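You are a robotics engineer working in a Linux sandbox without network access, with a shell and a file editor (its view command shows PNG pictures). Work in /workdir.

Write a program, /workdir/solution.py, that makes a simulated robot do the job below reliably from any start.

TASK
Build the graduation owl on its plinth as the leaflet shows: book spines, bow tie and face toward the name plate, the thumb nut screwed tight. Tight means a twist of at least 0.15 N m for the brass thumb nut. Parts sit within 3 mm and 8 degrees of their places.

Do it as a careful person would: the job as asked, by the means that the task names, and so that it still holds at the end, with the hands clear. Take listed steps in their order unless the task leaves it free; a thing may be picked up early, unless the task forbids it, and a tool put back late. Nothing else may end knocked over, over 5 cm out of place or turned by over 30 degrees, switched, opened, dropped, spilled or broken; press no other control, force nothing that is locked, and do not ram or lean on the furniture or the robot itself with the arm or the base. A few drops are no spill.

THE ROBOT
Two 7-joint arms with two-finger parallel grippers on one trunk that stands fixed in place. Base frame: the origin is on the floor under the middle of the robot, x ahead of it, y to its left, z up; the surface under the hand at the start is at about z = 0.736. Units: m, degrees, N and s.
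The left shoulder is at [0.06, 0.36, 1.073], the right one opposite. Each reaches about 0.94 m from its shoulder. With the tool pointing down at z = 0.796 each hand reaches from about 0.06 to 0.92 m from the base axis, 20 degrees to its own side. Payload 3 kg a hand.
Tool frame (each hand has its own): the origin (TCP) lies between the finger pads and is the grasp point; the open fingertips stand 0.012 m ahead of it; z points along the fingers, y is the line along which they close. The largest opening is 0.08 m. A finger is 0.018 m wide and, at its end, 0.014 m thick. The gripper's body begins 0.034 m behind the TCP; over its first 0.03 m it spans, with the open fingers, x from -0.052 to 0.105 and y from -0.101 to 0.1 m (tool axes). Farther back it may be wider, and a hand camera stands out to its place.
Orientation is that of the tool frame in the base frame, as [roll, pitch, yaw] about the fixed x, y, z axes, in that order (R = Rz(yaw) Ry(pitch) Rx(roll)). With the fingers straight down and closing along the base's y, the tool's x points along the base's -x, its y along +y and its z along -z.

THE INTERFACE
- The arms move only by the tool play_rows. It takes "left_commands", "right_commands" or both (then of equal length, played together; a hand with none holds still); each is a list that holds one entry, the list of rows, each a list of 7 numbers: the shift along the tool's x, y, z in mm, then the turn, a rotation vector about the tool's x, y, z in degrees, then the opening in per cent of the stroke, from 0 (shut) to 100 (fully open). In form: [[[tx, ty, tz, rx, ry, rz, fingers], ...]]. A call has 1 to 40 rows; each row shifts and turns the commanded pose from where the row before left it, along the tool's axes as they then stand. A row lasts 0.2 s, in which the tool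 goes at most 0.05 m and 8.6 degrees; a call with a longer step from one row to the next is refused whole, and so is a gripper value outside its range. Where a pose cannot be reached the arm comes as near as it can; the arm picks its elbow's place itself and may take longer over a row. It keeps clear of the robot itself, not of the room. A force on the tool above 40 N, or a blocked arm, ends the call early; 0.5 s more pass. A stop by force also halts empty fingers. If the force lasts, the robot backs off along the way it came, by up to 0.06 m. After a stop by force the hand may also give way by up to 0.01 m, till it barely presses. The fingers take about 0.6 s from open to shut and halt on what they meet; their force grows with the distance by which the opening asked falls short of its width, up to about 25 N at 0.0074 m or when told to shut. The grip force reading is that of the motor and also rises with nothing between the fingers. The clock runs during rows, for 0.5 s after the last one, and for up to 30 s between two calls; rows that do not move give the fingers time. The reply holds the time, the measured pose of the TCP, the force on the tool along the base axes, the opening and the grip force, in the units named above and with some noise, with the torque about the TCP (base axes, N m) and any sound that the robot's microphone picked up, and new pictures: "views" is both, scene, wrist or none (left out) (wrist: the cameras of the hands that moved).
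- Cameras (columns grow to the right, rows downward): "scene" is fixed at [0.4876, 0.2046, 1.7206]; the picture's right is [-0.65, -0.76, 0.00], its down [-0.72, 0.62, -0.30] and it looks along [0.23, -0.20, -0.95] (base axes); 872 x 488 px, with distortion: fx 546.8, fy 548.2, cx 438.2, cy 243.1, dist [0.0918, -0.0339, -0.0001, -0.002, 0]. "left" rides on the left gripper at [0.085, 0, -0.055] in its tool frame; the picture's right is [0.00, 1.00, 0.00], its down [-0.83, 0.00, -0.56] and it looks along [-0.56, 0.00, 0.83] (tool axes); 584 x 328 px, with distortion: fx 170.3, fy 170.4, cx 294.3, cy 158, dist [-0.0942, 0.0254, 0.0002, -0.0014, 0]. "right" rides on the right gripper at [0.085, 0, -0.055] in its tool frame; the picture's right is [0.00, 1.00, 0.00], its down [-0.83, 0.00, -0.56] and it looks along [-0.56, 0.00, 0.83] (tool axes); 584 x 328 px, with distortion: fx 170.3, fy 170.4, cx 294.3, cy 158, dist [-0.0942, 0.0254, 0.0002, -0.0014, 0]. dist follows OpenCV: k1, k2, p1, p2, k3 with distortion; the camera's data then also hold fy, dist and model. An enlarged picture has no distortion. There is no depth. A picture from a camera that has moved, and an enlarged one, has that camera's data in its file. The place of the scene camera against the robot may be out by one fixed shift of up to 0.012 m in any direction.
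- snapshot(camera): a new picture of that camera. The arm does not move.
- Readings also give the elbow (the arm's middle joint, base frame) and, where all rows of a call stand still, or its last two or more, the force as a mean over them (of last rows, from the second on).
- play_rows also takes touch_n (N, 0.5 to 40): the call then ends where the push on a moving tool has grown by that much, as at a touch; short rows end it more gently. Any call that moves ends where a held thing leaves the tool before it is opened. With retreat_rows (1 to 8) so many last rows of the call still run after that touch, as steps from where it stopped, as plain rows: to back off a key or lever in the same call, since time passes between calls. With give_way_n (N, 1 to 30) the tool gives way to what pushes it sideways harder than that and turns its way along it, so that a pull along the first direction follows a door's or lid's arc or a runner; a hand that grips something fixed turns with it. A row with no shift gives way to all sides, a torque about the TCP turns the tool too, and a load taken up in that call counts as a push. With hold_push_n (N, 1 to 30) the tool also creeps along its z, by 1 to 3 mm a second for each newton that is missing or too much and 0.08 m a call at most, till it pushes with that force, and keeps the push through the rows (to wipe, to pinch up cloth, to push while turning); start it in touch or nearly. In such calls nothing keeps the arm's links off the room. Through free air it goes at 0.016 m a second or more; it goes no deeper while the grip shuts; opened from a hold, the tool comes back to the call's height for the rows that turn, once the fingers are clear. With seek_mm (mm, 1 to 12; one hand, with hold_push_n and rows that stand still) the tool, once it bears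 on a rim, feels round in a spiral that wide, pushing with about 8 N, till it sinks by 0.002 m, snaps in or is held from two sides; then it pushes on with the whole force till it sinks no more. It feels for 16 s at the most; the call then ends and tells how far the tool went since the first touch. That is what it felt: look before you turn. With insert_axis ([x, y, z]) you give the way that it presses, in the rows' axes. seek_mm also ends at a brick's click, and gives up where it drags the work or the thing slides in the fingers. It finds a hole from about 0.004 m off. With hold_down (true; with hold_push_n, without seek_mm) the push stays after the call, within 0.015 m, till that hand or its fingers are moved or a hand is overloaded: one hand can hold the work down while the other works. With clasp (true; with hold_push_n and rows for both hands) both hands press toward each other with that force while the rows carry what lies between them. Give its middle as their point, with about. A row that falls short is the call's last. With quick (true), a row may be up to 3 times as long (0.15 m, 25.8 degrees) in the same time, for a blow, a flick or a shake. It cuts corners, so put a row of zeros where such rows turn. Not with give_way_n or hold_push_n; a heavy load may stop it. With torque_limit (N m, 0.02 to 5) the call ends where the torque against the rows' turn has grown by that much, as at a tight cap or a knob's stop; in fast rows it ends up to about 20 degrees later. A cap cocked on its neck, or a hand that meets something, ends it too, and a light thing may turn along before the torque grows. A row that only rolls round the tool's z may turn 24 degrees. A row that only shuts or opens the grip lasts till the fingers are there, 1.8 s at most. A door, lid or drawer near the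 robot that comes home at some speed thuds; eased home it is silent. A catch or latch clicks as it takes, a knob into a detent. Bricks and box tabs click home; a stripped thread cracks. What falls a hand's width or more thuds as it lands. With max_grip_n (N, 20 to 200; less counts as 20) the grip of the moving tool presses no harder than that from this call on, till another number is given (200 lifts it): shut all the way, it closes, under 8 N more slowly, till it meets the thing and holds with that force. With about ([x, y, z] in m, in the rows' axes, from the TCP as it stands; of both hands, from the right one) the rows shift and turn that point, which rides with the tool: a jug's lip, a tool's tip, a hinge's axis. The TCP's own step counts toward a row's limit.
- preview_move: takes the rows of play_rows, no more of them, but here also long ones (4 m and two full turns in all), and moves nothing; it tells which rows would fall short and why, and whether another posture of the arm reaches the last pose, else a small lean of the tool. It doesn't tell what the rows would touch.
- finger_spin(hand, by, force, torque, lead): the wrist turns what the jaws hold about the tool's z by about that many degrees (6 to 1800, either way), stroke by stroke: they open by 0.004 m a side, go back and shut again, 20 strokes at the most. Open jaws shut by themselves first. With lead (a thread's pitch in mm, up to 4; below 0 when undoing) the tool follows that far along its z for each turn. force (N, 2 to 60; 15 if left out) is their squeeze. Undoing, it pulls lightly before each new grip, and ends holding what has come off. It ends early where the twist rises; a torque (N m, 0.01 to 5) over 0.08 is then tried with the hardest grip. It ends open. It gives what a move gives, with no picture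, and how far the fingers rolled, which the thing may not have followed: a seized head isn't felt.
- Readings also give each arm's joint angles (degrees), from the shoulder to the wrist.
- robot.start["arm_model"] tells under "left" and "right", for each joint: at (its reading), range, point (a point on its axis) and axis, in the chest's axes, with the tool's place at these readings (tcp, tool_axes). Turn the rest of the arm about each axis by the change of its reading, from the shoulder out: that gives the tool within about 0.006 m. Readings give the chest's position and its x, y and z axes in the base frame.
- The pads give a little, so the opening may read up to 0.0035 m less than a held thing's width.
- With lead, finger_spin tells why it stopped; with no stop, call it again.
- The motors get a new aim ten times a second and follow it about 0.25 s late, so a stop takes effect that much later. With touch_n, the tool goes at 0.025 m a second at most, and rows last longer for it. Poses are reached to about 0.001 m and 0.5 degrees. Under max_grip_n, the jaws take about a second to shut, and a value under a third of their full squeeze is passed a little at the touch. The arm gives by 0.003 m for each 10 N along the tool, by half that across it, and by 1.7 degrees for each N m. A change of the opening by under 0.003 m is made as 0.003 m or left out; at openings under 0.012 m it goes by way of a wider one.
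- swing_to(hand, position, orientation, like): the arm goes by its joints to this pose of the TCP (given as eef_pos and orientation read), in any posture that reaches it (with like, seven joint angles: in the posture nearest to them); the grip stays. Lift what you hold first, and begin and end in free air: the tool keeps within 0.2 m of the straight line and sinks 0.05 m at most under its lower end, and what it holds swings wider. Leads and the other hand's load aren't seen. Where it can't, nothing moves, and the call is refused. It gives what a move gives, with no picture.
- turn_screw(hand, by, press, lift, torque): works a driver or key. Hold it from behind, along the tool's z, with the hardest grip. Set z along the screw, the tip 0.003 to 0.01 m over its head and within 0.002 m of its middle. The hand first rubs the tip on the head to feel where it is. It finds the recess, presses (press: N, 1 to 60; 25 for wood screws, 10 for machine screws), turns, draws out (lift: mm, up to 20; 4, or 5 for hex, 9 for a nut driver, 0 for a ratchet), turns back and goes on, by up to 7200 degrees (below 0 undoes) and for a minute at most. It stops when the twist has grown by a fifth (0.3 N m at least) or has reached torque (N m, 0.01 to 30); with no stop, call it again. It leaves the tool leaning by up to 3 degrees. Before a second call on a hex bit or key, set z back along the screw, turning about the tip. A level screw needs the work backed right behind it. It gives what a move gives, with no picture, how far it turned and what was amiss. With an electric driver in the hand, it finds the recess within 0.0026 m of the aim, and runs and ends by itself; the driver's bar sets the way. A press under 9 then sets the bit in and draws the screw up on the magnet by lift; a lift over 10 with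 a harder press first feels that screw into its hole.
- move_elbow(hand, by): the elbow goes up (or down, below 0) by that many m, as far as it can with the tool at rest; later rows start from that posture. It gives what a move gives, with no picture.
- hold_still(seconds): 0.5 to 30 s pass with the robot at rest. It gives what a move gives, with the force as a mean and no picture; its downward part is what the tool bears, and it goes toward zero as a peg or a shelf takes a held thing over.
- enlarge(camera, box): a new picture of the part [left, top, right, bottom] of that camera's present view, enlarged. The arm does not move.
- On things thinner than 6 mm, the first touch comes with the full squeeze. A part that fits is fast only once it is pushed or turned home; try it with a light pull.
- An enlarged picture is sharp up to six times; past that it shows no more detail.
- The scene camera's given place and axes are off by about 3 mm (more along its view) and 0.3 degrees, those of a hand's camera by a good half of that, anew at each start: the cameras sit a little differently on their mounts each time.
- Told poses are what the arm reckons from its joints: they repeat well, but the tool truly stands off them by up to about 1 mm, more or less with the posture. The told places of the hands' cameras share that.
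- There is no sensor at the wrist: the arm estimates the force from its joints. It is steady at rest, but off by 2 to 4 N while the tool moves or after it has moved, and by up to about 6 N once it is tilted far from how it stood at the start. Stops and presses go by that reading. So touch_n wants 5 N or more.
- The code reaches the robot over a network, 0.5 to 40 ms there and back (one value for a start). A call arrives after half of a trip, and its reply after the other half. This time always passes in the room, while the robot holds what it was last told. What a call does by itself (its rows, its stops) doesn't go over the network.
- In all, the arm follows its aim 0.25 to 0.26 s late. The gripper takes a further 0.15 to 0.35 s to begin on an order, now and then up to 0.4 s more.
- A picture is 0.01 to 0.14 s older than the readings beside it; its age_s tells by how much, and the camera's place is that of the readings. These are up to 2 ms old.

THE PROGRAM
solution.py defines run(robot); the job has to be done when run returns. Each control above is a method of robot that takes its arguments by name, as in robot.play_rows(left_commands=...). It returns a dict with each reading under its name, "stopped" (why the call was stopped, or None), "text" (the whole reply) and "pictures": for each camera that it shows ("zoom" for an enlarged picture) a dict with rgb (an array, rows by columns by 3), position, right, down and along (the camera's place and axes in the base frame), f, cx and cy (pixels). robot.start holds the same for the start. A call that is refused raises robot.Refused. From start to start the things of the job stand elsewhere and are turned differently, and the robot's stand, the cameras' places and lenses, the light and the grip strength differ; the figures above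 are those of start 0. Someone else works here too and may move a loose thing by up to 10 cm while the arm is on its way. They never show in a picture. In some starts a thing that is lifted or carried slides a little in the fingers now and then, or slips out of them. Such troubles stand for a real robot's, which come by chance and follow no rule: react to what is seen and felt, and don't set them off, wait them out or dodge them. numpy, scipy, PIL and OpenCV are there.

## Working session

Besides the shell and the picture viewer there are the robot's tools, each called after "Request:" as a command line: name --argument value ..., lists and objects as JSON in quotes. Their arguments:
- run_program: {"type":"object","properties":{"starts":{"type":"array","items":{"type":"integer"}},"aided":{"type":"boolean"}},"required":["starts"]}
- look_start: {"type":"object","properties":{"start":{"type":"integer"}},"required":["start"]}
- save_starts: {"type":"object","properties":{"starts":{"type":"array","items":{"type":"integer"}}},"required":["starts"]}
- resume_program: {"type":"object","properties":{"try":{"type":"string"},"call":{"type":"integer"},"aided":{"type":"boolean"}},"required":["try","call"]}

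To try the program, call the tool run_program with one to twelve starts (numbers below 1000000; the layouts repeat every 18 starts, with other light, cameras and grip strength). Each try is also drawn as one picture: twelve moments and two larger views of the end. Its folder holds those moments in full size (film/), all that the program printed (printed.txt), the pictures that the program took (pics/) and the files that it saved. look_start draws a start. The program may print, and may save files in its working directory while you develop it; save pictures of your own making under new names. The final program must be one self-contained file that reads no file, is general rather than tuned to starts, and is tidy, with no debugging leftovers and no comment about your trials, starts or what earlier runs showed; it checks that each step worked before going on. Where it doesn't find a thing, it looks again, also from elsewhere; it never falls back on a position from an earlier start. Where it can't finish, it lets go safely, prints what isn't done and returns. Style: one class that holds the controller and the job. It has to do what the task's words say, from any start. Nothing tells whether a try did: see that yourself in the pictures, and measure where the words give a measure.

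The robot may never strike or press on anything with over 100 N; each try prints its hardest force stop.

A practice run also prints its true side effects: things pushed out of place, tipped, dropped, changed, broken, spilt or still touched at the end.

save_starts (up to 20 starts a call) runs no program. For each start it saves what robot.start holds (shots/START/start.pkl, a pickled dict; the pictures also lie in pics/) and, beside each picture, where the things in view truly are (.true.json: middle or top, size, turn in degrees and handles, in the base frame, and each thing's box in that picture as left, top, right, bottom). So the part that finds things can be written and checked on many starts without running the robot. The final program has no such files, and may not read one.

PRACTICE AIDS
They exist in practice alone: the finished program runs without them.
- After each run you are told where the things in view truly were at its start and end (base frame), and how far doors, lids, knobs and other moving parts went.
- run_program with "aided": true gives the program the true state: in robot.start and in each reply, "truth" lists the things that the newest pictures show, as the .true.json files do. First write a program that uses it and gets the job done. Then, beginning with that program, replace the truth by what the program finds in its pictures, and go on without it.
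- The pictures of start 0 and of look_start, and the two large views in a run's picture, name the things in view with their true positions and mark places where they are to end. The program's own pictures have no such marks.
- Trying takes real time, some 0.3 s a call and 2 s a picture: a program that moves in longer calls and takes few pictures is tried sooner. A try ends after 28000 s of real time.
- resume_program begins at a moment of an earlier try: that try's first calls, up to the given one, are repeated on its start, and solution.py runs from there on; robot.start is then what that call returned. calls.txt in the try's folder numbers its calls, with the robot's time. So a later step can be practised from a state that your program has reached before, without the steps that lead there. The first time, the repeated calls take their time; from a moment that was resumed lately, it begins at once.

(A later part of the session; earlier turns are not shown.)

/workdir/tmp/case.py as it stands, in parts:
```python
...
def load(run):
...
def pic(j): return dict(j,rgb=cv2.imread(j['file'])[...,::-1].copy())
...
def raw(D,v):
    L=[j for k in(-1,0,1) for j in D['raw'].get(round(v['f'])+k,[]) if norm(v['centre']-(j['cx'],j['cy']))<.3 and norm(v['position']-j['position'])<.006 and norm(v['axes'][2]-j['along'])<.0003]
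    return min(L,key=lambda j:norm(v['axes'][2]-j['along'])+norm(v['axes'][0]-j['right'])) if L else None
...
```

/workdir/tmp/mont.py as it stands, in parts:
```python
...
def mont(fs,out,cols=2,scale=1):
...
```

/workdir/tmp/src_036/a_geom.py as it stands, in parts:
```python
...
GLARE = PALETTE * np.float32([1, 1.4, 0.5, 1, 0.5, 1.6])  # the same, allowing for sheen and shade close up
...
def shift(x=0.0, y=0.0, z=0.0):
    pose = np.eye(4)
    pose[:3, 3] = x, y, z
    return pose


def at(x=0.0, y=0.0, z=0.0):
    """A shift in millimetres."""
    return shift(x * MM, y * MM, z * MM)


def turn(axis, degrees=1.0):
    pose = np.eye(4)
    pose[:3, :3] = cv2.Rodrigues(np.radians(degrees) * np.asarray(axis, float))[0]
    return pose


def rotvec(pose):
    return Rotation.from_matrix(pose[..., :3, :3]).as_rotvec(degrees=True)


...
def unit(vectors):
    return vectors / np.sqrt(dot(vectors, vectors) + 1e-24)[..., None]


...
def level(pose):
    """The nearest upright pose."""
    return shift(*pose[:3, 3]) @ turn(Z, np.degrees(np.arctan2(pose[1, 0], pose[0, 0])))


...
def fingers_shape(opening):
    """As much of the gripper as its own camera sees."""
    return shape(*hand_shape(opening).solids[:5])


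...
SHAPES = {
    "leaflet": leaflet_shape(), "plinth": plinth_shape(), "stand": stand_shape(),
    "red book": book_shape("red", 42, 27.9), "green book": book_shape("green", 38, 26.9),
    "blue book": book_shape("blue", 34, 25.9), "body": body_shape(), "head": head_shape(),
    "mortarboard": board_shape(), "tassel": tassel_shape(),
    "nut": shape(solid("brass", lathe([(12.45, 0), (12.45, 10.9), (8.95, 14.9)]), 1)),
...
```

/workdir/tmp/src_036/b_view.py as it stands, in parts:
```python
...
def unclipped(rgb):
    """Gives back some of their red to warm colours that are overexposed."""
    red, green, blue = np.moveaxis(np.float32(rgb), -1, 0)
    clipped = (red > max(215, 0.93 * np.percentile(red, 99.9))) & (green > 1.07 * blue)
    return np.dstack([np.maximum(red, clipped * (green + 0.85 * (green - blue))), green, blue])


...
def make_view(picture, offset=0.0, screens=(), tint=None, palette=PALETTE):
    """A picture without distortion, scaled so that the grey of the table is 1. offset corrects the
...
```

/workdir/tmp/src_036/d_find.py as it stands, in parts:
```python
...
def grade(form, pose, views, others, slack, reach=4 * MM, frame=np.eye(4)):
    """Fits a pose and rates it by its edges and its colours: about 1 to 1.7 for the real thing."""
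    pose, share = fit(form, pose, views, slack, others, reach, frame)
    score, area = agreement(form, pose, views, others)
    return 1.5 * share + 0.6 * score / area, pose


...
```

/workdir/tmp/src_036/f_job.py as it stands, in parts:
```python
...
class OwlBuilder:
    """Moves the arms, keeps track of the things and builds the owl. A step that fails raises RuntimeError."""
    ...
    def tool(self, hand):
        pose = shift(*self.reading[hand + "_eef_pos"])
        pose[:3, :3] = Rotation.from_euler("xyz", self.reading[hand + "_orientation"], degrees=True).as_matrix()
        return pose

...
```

View /workdir/tmp/m.jpg

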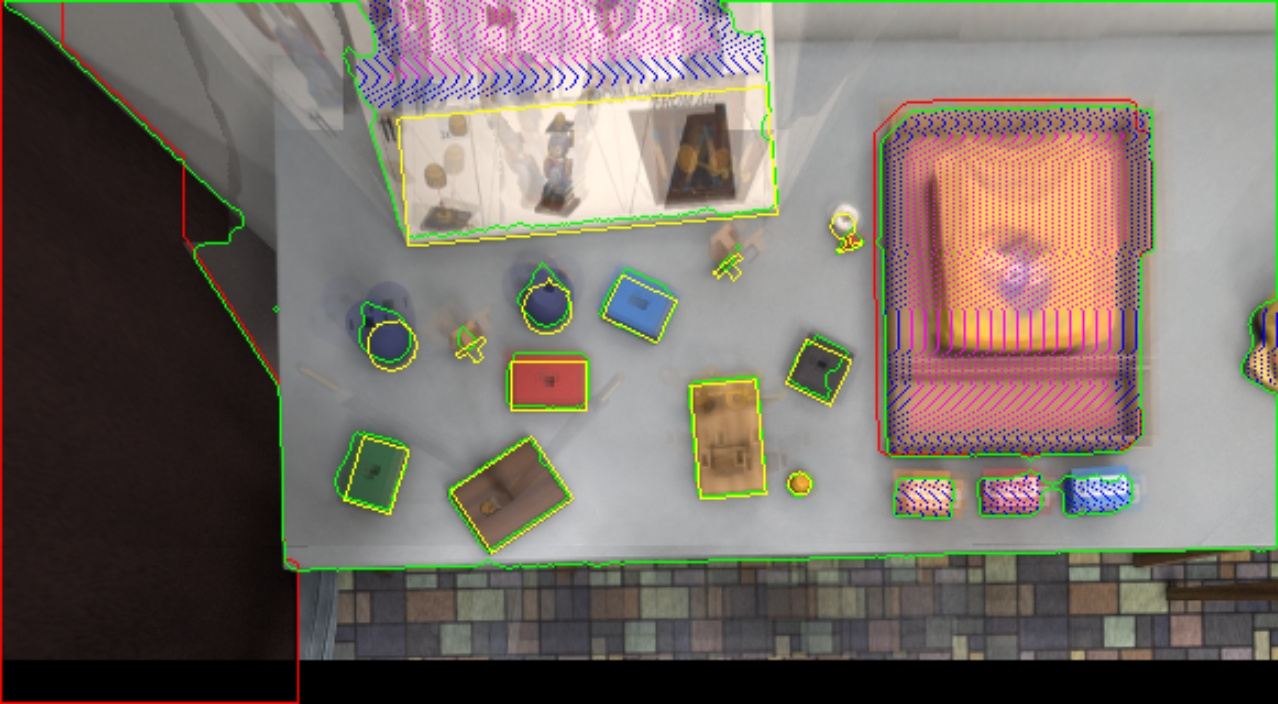

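```bash
cd /workdir; python - <<'E'
import json,glob
for k in range(0,18):
    f=glob.glob(f'shots/{k}/pics/*scene*.true.json')+glob.glob(f'shots/{k}/*scene*.true.json')
    j=json.load(open(f[0]))
    L=j if isinstance(j,list) else j.get('things') or list(j.values())[0]
    if k==0: print([t['name'] for t in L]); print(L[0])
    print(k,[(t['name'],[round(x*1000) for x in t['size']]) for t in L if not any(w in t['name'] for w in('book','owl','wing','plinth','tassel','nut','collar','board','stand','leaflet'))])
E
ls runs | tail -30
```

```text
['owl plinth', 'red wooden book', 'green wooden book', 'blue wooden book', 'owl body', 'owl wing', 'owl wing', 'bow tie collar', 'owl head', 'mortarboard', 'gold tassel', 'brass thumb nut', 'crayon box', 'wing stand', 'raisin box', 'sticker box']
{'name': 'owl plinth', 'centre': [0.615, 0.029, 0.834], 'size': [0.11, 0.085, 0.197], 'yaw': -21.0, 'tilt': 0, 'foot_top_z': [0.736, 0.932], 'box': [433, 255, 499, 313]}
0 [('crayon box', [60, 40, 26]), ('raisin box', [60, 40, 26]), ('sticker box', [60, 40, 26])]
1 [('crayon box', [60, 40, 26]), ('raisin box', [60, 40, 26])]
2 [('crayon box', [60, 40, 26]), ('raisin box', [60, 40, 26]), ('sticker box', [60, 40, 26])]
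3 [('crayon box', [60, 40, 26]), ('raisin box', [60, 40, 26]), ('sticker box', [60, 40, 26])]
4 [('crayon box', [60, 40, 26]), ('raisin box', [60, 40, 26])]
5 [('crayon box', [60, 40, 26]), ('raisin box', [60, 40, 26])]
6 [('crayon box', [60, 40, 26]), ('raisin box', [60, 40, 26]), ('sticker box', [60, 40, 26])]
7 [('crayon box', [60, 40, 26]), ('raisin box', [60, 40, 26]), ('sticker box', [60, 40, 26])]
8 [('raisin box', [60, 40, 26]), ('crayon box', [60, 40, 26]), ('sticker box', [60, 40, 26]), ('gift tray', [270, 360, 30])]
9 [('crayon box', [60, 40, 26]), ('raisin box', [60, 40, 26]), ('sticker box', [60, 40, 26])]
10 [('crayon box', [60, 40, 26]), ('raisin box', [60, 40, 26]), ('folded yellow t-shirt', [189, 229, 21])]
11 [('crayon box', [60, 40, 26]), ('raisin box', [60, 40, 26]), ('gift tray', [270, 360, 30])]
12 [('crayon box', [60, 40, 26]), ('raisin box', [60, 40, 26]), ('sticker box', [60, 40, 26]), ('gift tray', [270, 360, 30])]
13 [('crayon box', [60, 40, 26]), ('raisin box', [60, 40, 26]), ('folded yellow t-shirt', [189, 229, 21])]
14 [('crayon box', [60, 40, 26])]
15 [('crayon box', [60, 40, 26]), ('raisin box', [60, 40, 26]), ('sticker box', [60, 40, 26])]
16 [('crayon box', [60, 40, 26]), ('raisin box', [60, 40, 26]), ('sticker box', [60, 40, 26])]
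17 [('crayon box', [60, 40, 26]), ('raisin box', [60, 40, 26]), ('gift tray', [270, 360, 30])]
026_start7
026_start8
027_start5
028_start5
029_start5
030_start13
030_start14
030_start16
030_start17
031_start1
031_start2
031_start7
031_start8
032_start39
032_start40
032_start45
033_start1000
033_start1001
033_start1002
033_start1003
033_start1004
033_start1005
034_start1001
034_start1003
034_start1004
034_start1005
035_start1001
035_start1003
035_start1004
035_start1005
```

```bash
cd /workdir; for r in 030_start13 030_start14 030_start16 030_start17 031_start1 031_start2 031_start7 031_start8 032_start39 032_start40 032_start45 034_start1001 034_start1003 034_start1004 034_start1005; do echo "== $r"; grep -E "follow_owl|nip_up" runs/$r/log.txt | sed -E 's/^ *[0-9]+ +[0-9]+ +//; s/follow_owl [a-z]+ -> ([0-9.]+) [0-9]+s col(-?[0-9]+) hea(-?[0-9]+) mor(-?[0-9]+) tas(-?[0-9]+) nut(-?[0-9]+) h([0-9]+).*/o\1,m\4,t\5,n\6/; s/nip_up [a-z]+ -> (-?[0-9.]+).*/N\1/; s/o([0-9]+)\.[0-9]+/o\1/' | tr '\n' ' ' | cut -c1-600; echo; done
```

```text
== 030_start13

== 030_start14

== 030_start16

== 030_start17

== 031_start1
o0,m0,t-20,n43 o0,m0,t-20,n-48 o8,m0,t-21,n-129 o1,m0,t-21,n-65 o0,m0,t-21,n-34 o4,m0,t-20,n-153 o0,m0,t-20,n167 o0,m0,t-21,n-26 o0,m-1,t-21,n-32 N0.14 o0,m0,t-20,n-75 N-0.10 o0,m-1,t-20,n-116 N0.07 o0,m0,t-20,n-155 N0.29 o1,m-1,t-21,n161 N0.33 o0,m0,t-20,n117 N0.53 o33,m0,t-20,n113 

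== 031_start2
o0,m0,t-20,n-24 o1,m0,t-20,n-70 o0,m0,t-20,n-8 o0,m0,t-21,n-9 o0,m0,t-21,n-4 o0,m-1,t-21,n95 o0,m-1,t-21,n92 N0.05 o0,m-1,t-23,n47 N0.09 o0,m-1,t-23,n3 N0.13 o0,m-1,t-23,n-40 N0.11 o0,m-1,t-23,n-84 N0.13 o0,m-1,t-23,n-123 N0.15 o6,m-1,t-23,n-149 N0.11 o0,m-1,t-23,n-165 N0.17 o0,m-1,t-23,n-165 N0.66 o35,m-1,t-23,n-164 N0.13 o0,m-1,t-23,n-165 N0.79 o34,m-1,t-23,n-165 

== 031_start7
o0,m0,t-20,n-30 o0,m0,t-19,n-95 o6,m0,t-19,n-176 o10,m0,t-19,n107 o2,m0,t-20,n171 o0,m-1,t-21,n-16 o0,m-1,t-21,n-17 N0.12 o0,m-1,t-20,n-63 N0.13 o0,m-1,t-20,n-109 N0.15 o0,m-1,t-21,n-154 N0.14 o0,m-1,t-21,n161 N0.45 o0,m-1,t-21,n120 N0.45 o0,m-2,t-21,n120 N0.45 o0,m-1,t-20,n121 

== 031_start8

== 032_start39

== 032_start40
follow_owl left -> 0.59 3s col179 hea1 mor-1 tas-21 nut-70 h-826 err[-2.6 -0.9 0.2 y-1 T0] (591.9,308.7,949.0 y162.7 t177.2) follow_owl left -> 14.89 3s col-180 hea1 mor0 tas-13 nut-45 h-826 err[3.9 4.3 0.3 y9 T0] (586.7,299.1,936.9 y12.3 t179.4) follow_owl left -> 9.03 3s col-180 hea0 mor0 tas-13 nut-45 h-826 err[-1.1 -1.4 0.3 y0 T0] (586.7,301.2,938.6 y-177.3 t179.8) follow_owl left -> 0.48 4s col-180 hea0 mor0 tas-13 nut-45 h-826 err[-1.5 -0.6 0.3 y1 T0] (581.3,298.4,938.2 y142.6 t180.0) follow_owl left -> 2.90 3s col-180 hea0 mor0 tas-11 nut-43 h-826 err[-1.3 0.5 0.3 y-0 T0] (582.6,297.4,9

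== 032_start45

== 034_start1001
o0,m0,t-19,n53 o0,m1,t-18,n26 o2,m0,t-19,n-73 o3,m0,t-19,n-86 o0,m0,t-19,n-23 o11,m0,t-19,n-24 o0,m0,t-19,n-27 N0.13 o0,m0,t-20,n-71 N0.15 o0,m0,t-20,n-111 N0.17 o0,m-1,t-20,n-155 N0.15 o0,m-1,t-21,n160 N0.58 o7,m-1,t-21,n127 N0.54 o4,m-1,t-21,n126 N0.55 o8,m-1,t-21,n126 

== 034_start1003

== 034_start1004
o16,m-1,t-19,n99 o0,m0,t-18,n91 o1,m0,t-18,n3 o7,m0,t-18,n-79 o2,m0,t-18,n-103 o1,m0,t-18,n-164 o0,m0,t-19,n-167 N0.11 o5,m-5,t-24,n153 N0.08 o0,m-5,t-24,n111 N0.20 o0,m-5,t-24,n66 N0.05 o0,m-5,t-25,n22 N0.04 o1,m-4,t-24,n-18 N0.01 o0,m-5,t-24,n-27 N0.34 o34,m-5,t-24,n-27 N0.16 o1,m-5,t-24,n-27 N0.03 o1,m-5,t-24,n-27 N0.74 o36,m-4,t-24,n-27 

== 034_start1005
```

```bash
cd /workdir; for r in 033_start1002 033_start1003 033_start1004 033_start1005; do echo "== $r"; grep -n "finger_spin" runs/$r/calls.txt | cut -c1-260 | tail -4; tail -1 runs/$r/calls.txt | cut -c1-100; done; grep "finger_spin" runs/034_start1005/log.txt | tail -4 | cut -c1-500; ls tmp | tr '\n' ' '
```

```text
== 033_start1002
449:449 908.0 s finger_spin
453:453 982.0 s finger_spin
457:457 1041.7 s finger_spin
461:461 1057.7 s finger_spin
529 1174.3 s play_rows
== 033_start1003
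541:541 1030.5 s finger_spin
545:545 1086.3 s finger_spin
549:549 1126.9 s finger_spin
553:553 1141.8 s finger_spin
621 1260.8 s play_rows
== 033_start1004
859:859 1367.1 s finger_spin
863:863 1448.7 s finger_spin
867:867 1468.4 s finger_spin
871:871 1483.5 s finger_spin
940 1601.9 s play_rows
== 033_start1005
524:524 1184.7 s finger_spin
528:528 1195.5 s finger_spin
581:581 1269.5 s finger_spin
585:585 1285.2 s finger_spin
653 1404.1 s play_rows
__pycache__ a.jpg b.jpg c.jpg case.py cfg.txt col.pkl col.py data.py dead devsol.py dims.py e1.py e2.py e20.py e21.py e22.py e3.py e4.py e5.py e6.py e7.py ed.py exp_phys.py f1.py f2.py f3.py g1.py g2.py h1.py h2.py h3.py h4.py h5.py i1.py i2.py i3.py i4.py j1.py j2.py j3.py j4.py j5.py j6.py j7.py k.sh k1.py k10.py k11.py k12.py k13.py k2.py k3.py k4.py k5.py k6.py k7.py k8.py k9.py lay lg.sh m.jpg m0.jpg m1.jpg m1.py m2.jpg m2.py m3.jpg maps.py mont.py o.jpg off.npy off.pkl p1.py prof.py r2.py rect.py reg.py reg2.py s.sh short.sh sim.py sim_drop.txt sim_move.txt sim_plain.txt src_019 src_030 src_031 src_036 sur.py sv.py t.sh t1.py t10.py t11.py t12.py t13.py t14.py t15.py t16.py t17.py t18.py t19.py t2.py t20.py t21.py t22.py t23.py t24.py t3.py t5.py t6.py t7.py t8.py t9.py top.txt tr.py v1.py v2.py w2.py why.py 
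```

```bash
cd /workdir; grep -n "finger_spin" runs/033_start1003/calls.txt | cut -c1-30 | tr '\n' ';'; ls runs/033_start1003/pics | grep png | awk -F_ '$1>=500' | tr '\n' ' '; cat tmp/mont.py; cat runs/033_start1003/printed.txt
```

```text
529:529 823.8 s finger_spin;533:533 896.5 s finger_spin;537:537 967.8 s finger_spin;541:541 1030.5 s finger_spin;545:545 1086.3 s finger_spin;549:549 1126.9 s finger_spin;553:553 1141.8 s finger_spin;503_zoom.png 506_left.png 507_zoom.png 509_zoom.png 514_zoom.png 516_zoom.png 517_zoom.png 519_zoom.png 520_zoom.png 521_zoom.png 523_zoom.png 526_zoom.png 530_zoom.png 532_left.png 533_zoom.png 537_zoom.png 542_zoom.png 545_zoom.png 551_left.png 552_zoom.png 554_zoom.png 559_zoom.png 562_zoom.png 563_zoom.png 565_zoom.png 566_zoom.png 567_zoom.png 569_zoom.png 574_left.png 575_zoom.png 579_left.png 580_zoom.png 584_left.png 585_zoom.png 589_left.png 590_zoom.png 594_left.png 595_zoom.png 598_left.png 599_zoom.png 602_left.png 603_zoom.png 612_left.png 613_zoom.png 621_left.png 622_zoom.png 630_left.png 631_zoom.png 639_left.png 640_zoom.png 649_left.png 650_zoom.png 658_left.png 659_zoom.png 667_left.png 668_zoom.png 670_zoom.png import sys,cv2,numpy as np,os
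def mont(fs,out,cols=2,scale=1):
    ims=[]
    for f in fs:
        im=cv2.imread(f) if isinstance(f,str) else f.copy()
        if scale!=1: im=cv2.resize(im,None,fx=scale,fy=scale,interpolation=cv2.INTER_AREA if scale<1 else cv2.INTER_CUBIC)
        if isinstance(f,str): cv2.putText(im,os.path.basename(f)[:-4],(4,14),0,.5,(0,255,255),1)
        ims.append(im)
    h=max(i.shape[0] for i in ims);w=max(i.shape[1] for i in ims)
    rows=(len(ims)+cols-1)//cols
    o=np.zeros((rows*h,cols*w,3),np.uint8)
    for k,im in enumerate(ims): o[k//cols*h:k//cols*h+im.shape[0],k%cols*w:k%cols*w+im.shape[1]]=im
    cv2.imwrite(out,o,[1,92] if out.endswith('jpg') else [])
if __name__=='__main__': mont(sys.argv[4:],sys.argv[1],int(sys.argv[2]),float(sys.argv[3]))
Trouble: the green book has slipped out of the hand.
The owl is built and its nut is tight.
```

```bash
cd /workdir/runs/033_start1003/pics; python /workdir/tmp/mont.py /workdir/tmp/a.jpg 4 0.5 523_zoom.png 526_zoom.png 530_zoom.png 575_zoom.png 580_zoom.png 585_zoom.png 590_zoom.png 595_zoom.png 599_zoom.png 603_zoom.png 613_zoom.png 622_zoom.png 631_zoom.png 650_zoom.png 668_zoom.png 670_zoom.png
```

```text
(no output)
```

View /workdir/tmp/a.jpg

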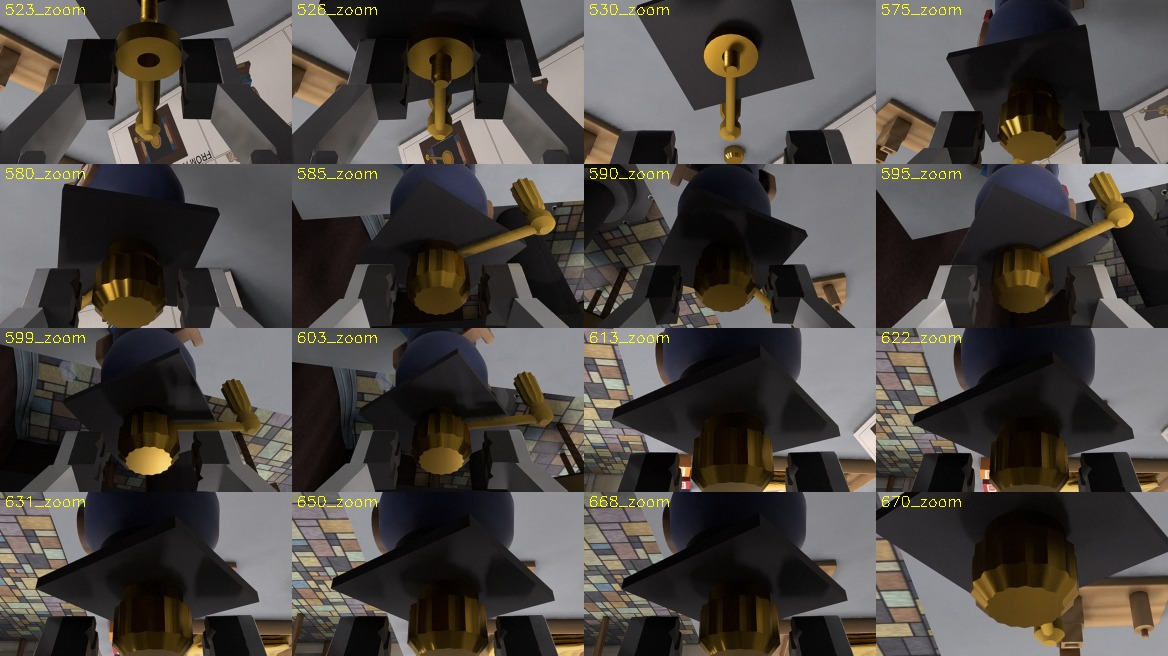

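```bash
cd /workdir/tmp; export OMP_NUM_THREADS=1; ls ../runs/033_start1003/; cat > w3.py <<'E'
from case import *
import json
run=sys.argv[1];nums=list(map(int,sys.argv[2:]))
st=pickle.load(open('/workdir/shots/0/start.pkl','rb'));b=OwlBuilder(Record(start=st,Refused=KeyError))
cam=np.eye(4);cam[:3]=np.transpose([st['pictures']['left'][k] for k in ("right","down","along","position")]);mount=inv(b.tool('left'))@cam
def V(n):
    f=f'/workdir/runs/{run}/pics/{n:03d}_zoom.json';j=pic(dict(json.load(open(f)),file=f[:-4]+'png'))
    cam=np.eye(4);cam[:3]=np.transpose([j[k] for k in ("right","down","along","position")]);tool=cam@inv(mount)
    return make_view(dict(j,rgb=unclipped(j['rgb'])),0,[(fingers_shape(33),tool)],None,GLARE),tool
_,t=V(nums[-1]);c=t[:3,3]-(0,0,.0225)
for n in nums:
    v,t=V(n);P=shift(*c)
    nut=[(SHAPES['nut'],P@at(z=8))] if n>nums[0] else []
    qb,B=max((grade(SHAPES['mortarboard'],P@at(z=-16)@turn(Z,y),[v],nut,(4,4,3,.5,.5,10),.006) for y in range(0,90,10)),key=lambda p:p[0])
    qt,T=max((grade(SHAPES['tassel'],B@at(z=16)@turn(Z,y+d),[v],nut+[(SHAPES['mortarboard'],B)],(.5,.5,.5,.5,.5,10),.004) for y in range(0,360,90) for d in(-14,-22,-30)),key=lambda p:p[0])
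    print(n,f'{qb:.2f} {qt:.2f}',round((rotvec(inv(B)@T)[2]+45)%90-45,1),round(rotvec(level(T))[2],1))
E
python w3.py 033_start1003 530 559 563 566 575 580 585 590 595 599 603
```

```text
calls.txt
film
film.png
pics
printed.txt
solution.py
530 1.36 1.49 -20.7 -50.0
559 0.00 0.00 -14.0 -14.0
563 1.83 1.72 -21.4 -51.0
566 1.73 0.00 -14.0 45.8
575 1.41 0.27 -22.2 -52.8
580 1.45 0.68 -24.7 -57.6
585 0.87 1.40 -27.4 -69.3
590 1.37 0.25 -26.7 -68.6
595 1.11 1.43 -27.2 -71.5
599 1.26 1.04 -22.9 -68.9
603 1.15 1.18 -27.6 -73.7
```

```bash
cd /workdir; for f in runs/0[23]*/log.txt; do awk -v F=$(basename $(dirname $f)) '/INJECT/{inj=1} /RAISED.*slipped/{match($0,/the [a-z ]* has slipped/); n=substr($0,RSTART+4,RLENGTH-16); where=$0; sub(/.*\) \[/,"",where); gsub(/:[0-9]+|\x27/,"",where); pend=1; t=$2} pend&&/identify/{m=$0; sub(/.*doubt/,"doubt",m); sub(/#.*/,"",m); getline; k=substr(n,1,4); s=$0; i=index(s,k "["); e=i?substr(s,i,32):""; sub(/\].*/,"]",e); print F,(inj?"INJ":"nat"),n,"|",where,"|",m,e; pend=0; inj=0}' $f; done | sed 's/, reach, follow//; s/  */ /g' | cut -c1-190; grep -c "measure stand" runs/0[23]*/log.txt | grep -v ":0"
```

```text
026_start1 nat collar | mount, insert, sight, travel] | doubt [] missing [] coll[-1.8 -0.7 -0.1 y0 T90]
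031_start1 nat green book | put_down, hover, travel] | doubt [] missing [] gree[-1.7 -0.9 0.2 y-0 T0]
031_start2 nat red book | lower, follow] | doubt ['plinth'] missing [] red [-0.0 -1.5 0.4 y-0 T0]
032_start39 INJ green book | mount, insert, sight, travel] | doubt [] missing [] gree[-36.0 37.4 -193.5 y-171 T14
032_start39 INJ blue book | put_down, hover, travel] | doubt [] missing [] blue[-1.4 -0.4 -0.4 y0 T0]
032_start39 nat body | mount, insert, sight, travel] | doubt [] missing [] body[-0.3 -1.1 -0.4 y0 T180]
032_start39 INJ wing | put_down, insert, sight, travel] | doubt [] missing ['wing', 'second wing'] 
032_start40 INJ green book | put_down, hover, travel] | doubt [] missing [] gree[-0.8 -1.9 -0.5 y0 T0]
032_start40 INJ collar | put_down, hover, travel] | doubt [] missing [] coll[-3.6 0.8 2.6 y179 T180]
032_start40 INJ nut | mount, screw_on, sight, travel] | doubt ['nut'] missing [] nut[-4.3 0.7 4.5 y2 T180]
032_start45 INJ red book | put_down, hover, travel] | doubt [] missing [] red [-1.9 0.3 -3.1 y-1 T0]
032_start45 INJ blue book | mount, insert, sight, travel] | doubt [] missing [] blue[-1.3 -0.6 -3.2 y-180 T180]
032_start45 nat blue book | mount, insert, sight, travel] | doubt ['tassel'] missing ['blue book'] 
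034_start1001 nat body | mount, insert, sight, travel] | doubt [] missing [] body[-1.5 -0.0 -0.2 y-0 T180]
034_start1001 nat second wing | set_aside, travel] | doubt [] missing [] seco[-0.9 -0.0 -0.1 y125 T90]
034_start1001 nat second wing | put_down, hover, travel] | doubt ['second wing'] missing [] seco[-1.3 -0.0 -0.1 y146 T90]
034_start1003 nat red book | mount, insert, sight, travel] | doubt [] missing [] red [-1.6 -1.2 0.2 y-0 T0]
034_start1004 nat wing | mount, insert, sight, travel] | doubt [] missing [] wing[-0.5 -1.1 -0.6 y43 T90]
034_start1004 nat second wing | mount, insert, sight, travel] | doubt [] missing [] seco[-1.9 -0.9 -0.1 y0 T4]
034_start1005 nat blue book | mount, insert, sight, travel] | doubt [] missing ['blue book'] 
runs/026_start2/log.txt:1
runs/026_start8/log.txt:1
runs/031_start1/log.txt:3
runs/031_start2/log.txt:2
runs/031_start8/log.txt:8
runs/032_start40/log.txt:1
runs/034_start1001/log.txt:1
```

```bash
cd /workdir; grep -n "blue book" runs/032_start45/log.txt | grep measure | cut -c1-150 | head -12; grep -n "measure collar" runs/032_start40/log.txt | cut -c1-150 | head;  grep -n "measure nut\|examine nut" runs/032_start40/log.txt | cut -c1-150 | head
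```

```text
163: 372  427  measure blue book #43 q1.72 (582.6,284.4,737.8 y-81.9 t0.1) moved [ 2.3  1.5 -0.3 -0.  -0.1  0. ] err[0.5 1.4 -0.2 y0 T0]
164: 374  430  measure blue book #44 q1.56 (582.7,284.3,738.1 y-81.9 t0.2) moved [ 0.2 -0.1  0.2  0.1 -0.2 -0. ] err[0.7 1.2 0.1 y0 T0]
171: 388  449  measure blue book #47 q1.87 (590.3,284.7,738.5 y-59.8 t0.0) moved [ 0.3 -0.3  0.4  0.  -0.   0.2] err[0.3 0.7 0.5 y0 T0]
172: 390  451  measure blue book #48 q1.87 (590.4,284.7,738.8 y-59.7 t0.1) moved [ 0.1  0.   0.2  0.1 -0.1  0. ] err[0.4 0.7 0.8 y0 T0]
212: 465  543   measure blue book #55 q1.84 (852.3,95.0,738.1 y43.0 t0.6) moved [ 1.6  0.5  3.3  0.  -0.  -0. ] err[0.3 -0.1 0.1 y-180 T180]
213: 467  546   measure blue book #56 q1.79 (852.2,94.8,738.6 y43.0 t0.6) moved [-0.1 -0.1  0.5 -0.1  0.1 -0. ] err[0.2 -0.2 0.6 y180 T180]
223: 521  598  measure blue book #58 q1.91 (854.4,96.8,738.3 y29.0 t0.1) moved [ 3.9  1.3  0.2  0.   0.1 -0.1] err[0.4 -0.2 0.3 y-180 T180]
224: 523  600  measure blue book #59 q1.79 (854.3,96.9,738.1 y29.0 t0.2) moved [-0.1  0.1 -0.2  0.1  0.1 -0. ] err[0.4 -0.1 0.1 y180 T180]
233: 538  626  measure blue book #62 q1.82 (577.2,405.0,737.3 y150.0 t0.1) moved [-0.3 -0.  -0.8 -0.1  0.1  0. ] err[-0.8 -0.0 -0.7 y-180 T180]
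234: 540  628  measure blue book #63 q1.77 (576.9,405.0,737.6 y149.9 t0.4) moved [-0.3  0.1  0.3 -0.1  0.2 -0.1] err[-1.1 0.0 -0.4 y180 T180]
246: 597  688  measure blue book #66 q1.82 (581.6,-31.9,737.5 y-0.1 t0.1) moved [ 0.9  1.7 -0.6 -0.1  0.1  0.1] err[-2.4 0.1 -3.5 y180 T175]
247: 599  691  measure blue book #67 q1.72 (581.3,-31.7,737.8 y-0.0 t0.3) moved [-0.2  0.2  0.3  0.1  0.2  0. ] err[-2.6 0.3 -3.2 y180 T175]
155: 335  480  measure collar #71 q1.49 (860.6,-65.8,733.5 y-166.4 t0.1) moved [ 4.4  0.3  0.1  0.   0.1 -0.6] err[-1.1 0.4 -0.5 y-0 T0]
156: 337  482  measure collar #72 q1.49 (860.7,-65.9,733.7 y-166.5 t0.1) moved [ 0.  -0.1  0.3 -0.   0.1 -0.1] err[-1.0 0.3 -0.3 y-0 T0]
168: 394  539  measure collar #75 q1.60 (712.8,-33.4,735.0 y-67.0 t0.8) moved [ 3.5 -1.1 -1.7  0.  -0.   0.9] err[-0.0 -0.3 0.9 y-180 T180]
169: 396  542  measure collar #76 q1.58 (712.9,-33.3,734.2 y-66.8 t0.8) moved [ 0.1  0.1 -0.8  0.1  0.   0.2] err[0.1 -0.2 0.1 y-180 T180]
179: 417  566   measure collar #82 q1.85 (590.9,304.7,847.7 y-74.8 t0.6) moved [ 0.  -0.6 -0.   0.1 -0.5 -0.2] err[-0.3 -1.3 -0.4 y-180 T180]
244: 529  724  measure nut #114 q1.68 (850.7,45.7,734.1 y-1.7 t0.2) moved [ 4.3  0.6  0.8 -0.   0.2 -0.9] err[-0.3 0.7 0.6 y-3 T0]
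245: 531  726  measure nut #115 q1.57 (851.1,45.5,734.2 y4.8 t0.4) moved [ 0.3 -0.2  0.1 -0.1  0.2  6.5] err[0.1 0.5 0.7 y4 T0]
252: 546  749  measure nut #118 q1.74 (736.3,76.5,735.3 y-9.5 t0.0) moved [-1.2 -1.   2.  -0.   0.  -9.5] err[-1.7 -0.5 1.8 y-6 T0]
253: 548  752  measure nut #119 q1.64 (736.6,76.9,734.6 y-13.6 t0.0) moved [ 0.3  0.4 -0.7  0.  -0.  -4. ] err[-1.4 -0.1 1.0 y5 T0]
264: 606  805  examine nut #122 q1.25 (635.0,83.2,737.2 y8.7 t0.7) err[-1.9 0.3 3.6 y-6 T180]
267: 610  814  measure nut #123 q1.50 (635.6,81.5,739.0 y15.8 t0.6) moved [ 0.6 -1.7  1.9  0.1  0.   7.1] err[-1.3 -1.4 5.5 y1 T180]
268: 612  816  measure nut #124 q1.49 (635.4,81.5,739.4 y22.5 t0.6) moved [-0.2 -0.   0.4  0.1  0.1  6.7] err[-1.6 -1.4 5.9 y-7 T180]
```

```bash
cd /workdir/tmp; cat > w4.py <<'E'
from case import *
from mont import mont
fs=[]
for run,ks in(('032_start45',(44,48,56,59,63)),('032_start40',(72,76,119,124))):
    D=load(run)
    for k in ks: fs.append(raw(D,D['views'][D['by'][k]['views'][-1]])['file'])
mont(fs,'a.jpg',3,.7)
E
python w4.py
```

```text
(no output)
```

View /workdir/tmp/a.jpg

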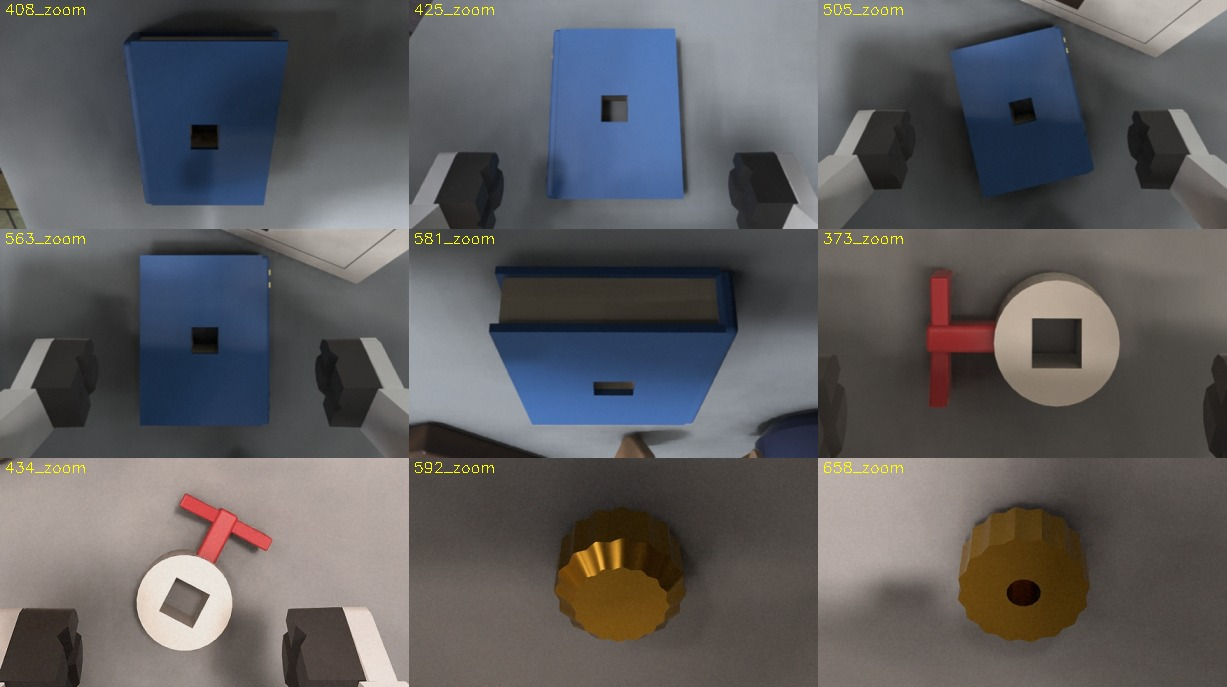

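```bash
cd /workdir/tmp; cat > w4.py <<'E'
from case import *
from mont import mont
fs=[]
for run in('034_start1001','034_start1004','031_start1','031_start2','032_start45'):
    D=load(run)
    for c in D['cases']:
        if c['kind'] in('examine','measure') and 'book' in c['name']:
            for i in c['views']:
                v=D['views'][i];p=c['known'][c['name']];d=unit(v['position']-p[:3,3]);j=raw(D,v)
                if j: fs.append((d@p[:3,1],c['name'],j['file']))
out=[]
for n in('red book','green book','blue book'): out+=[f for _,m,f in sorted(set(fs)) if m==n][:2]
mont(out,'a.jpg',3,.7)
E
python w4.py
```

```text
(no output)
```

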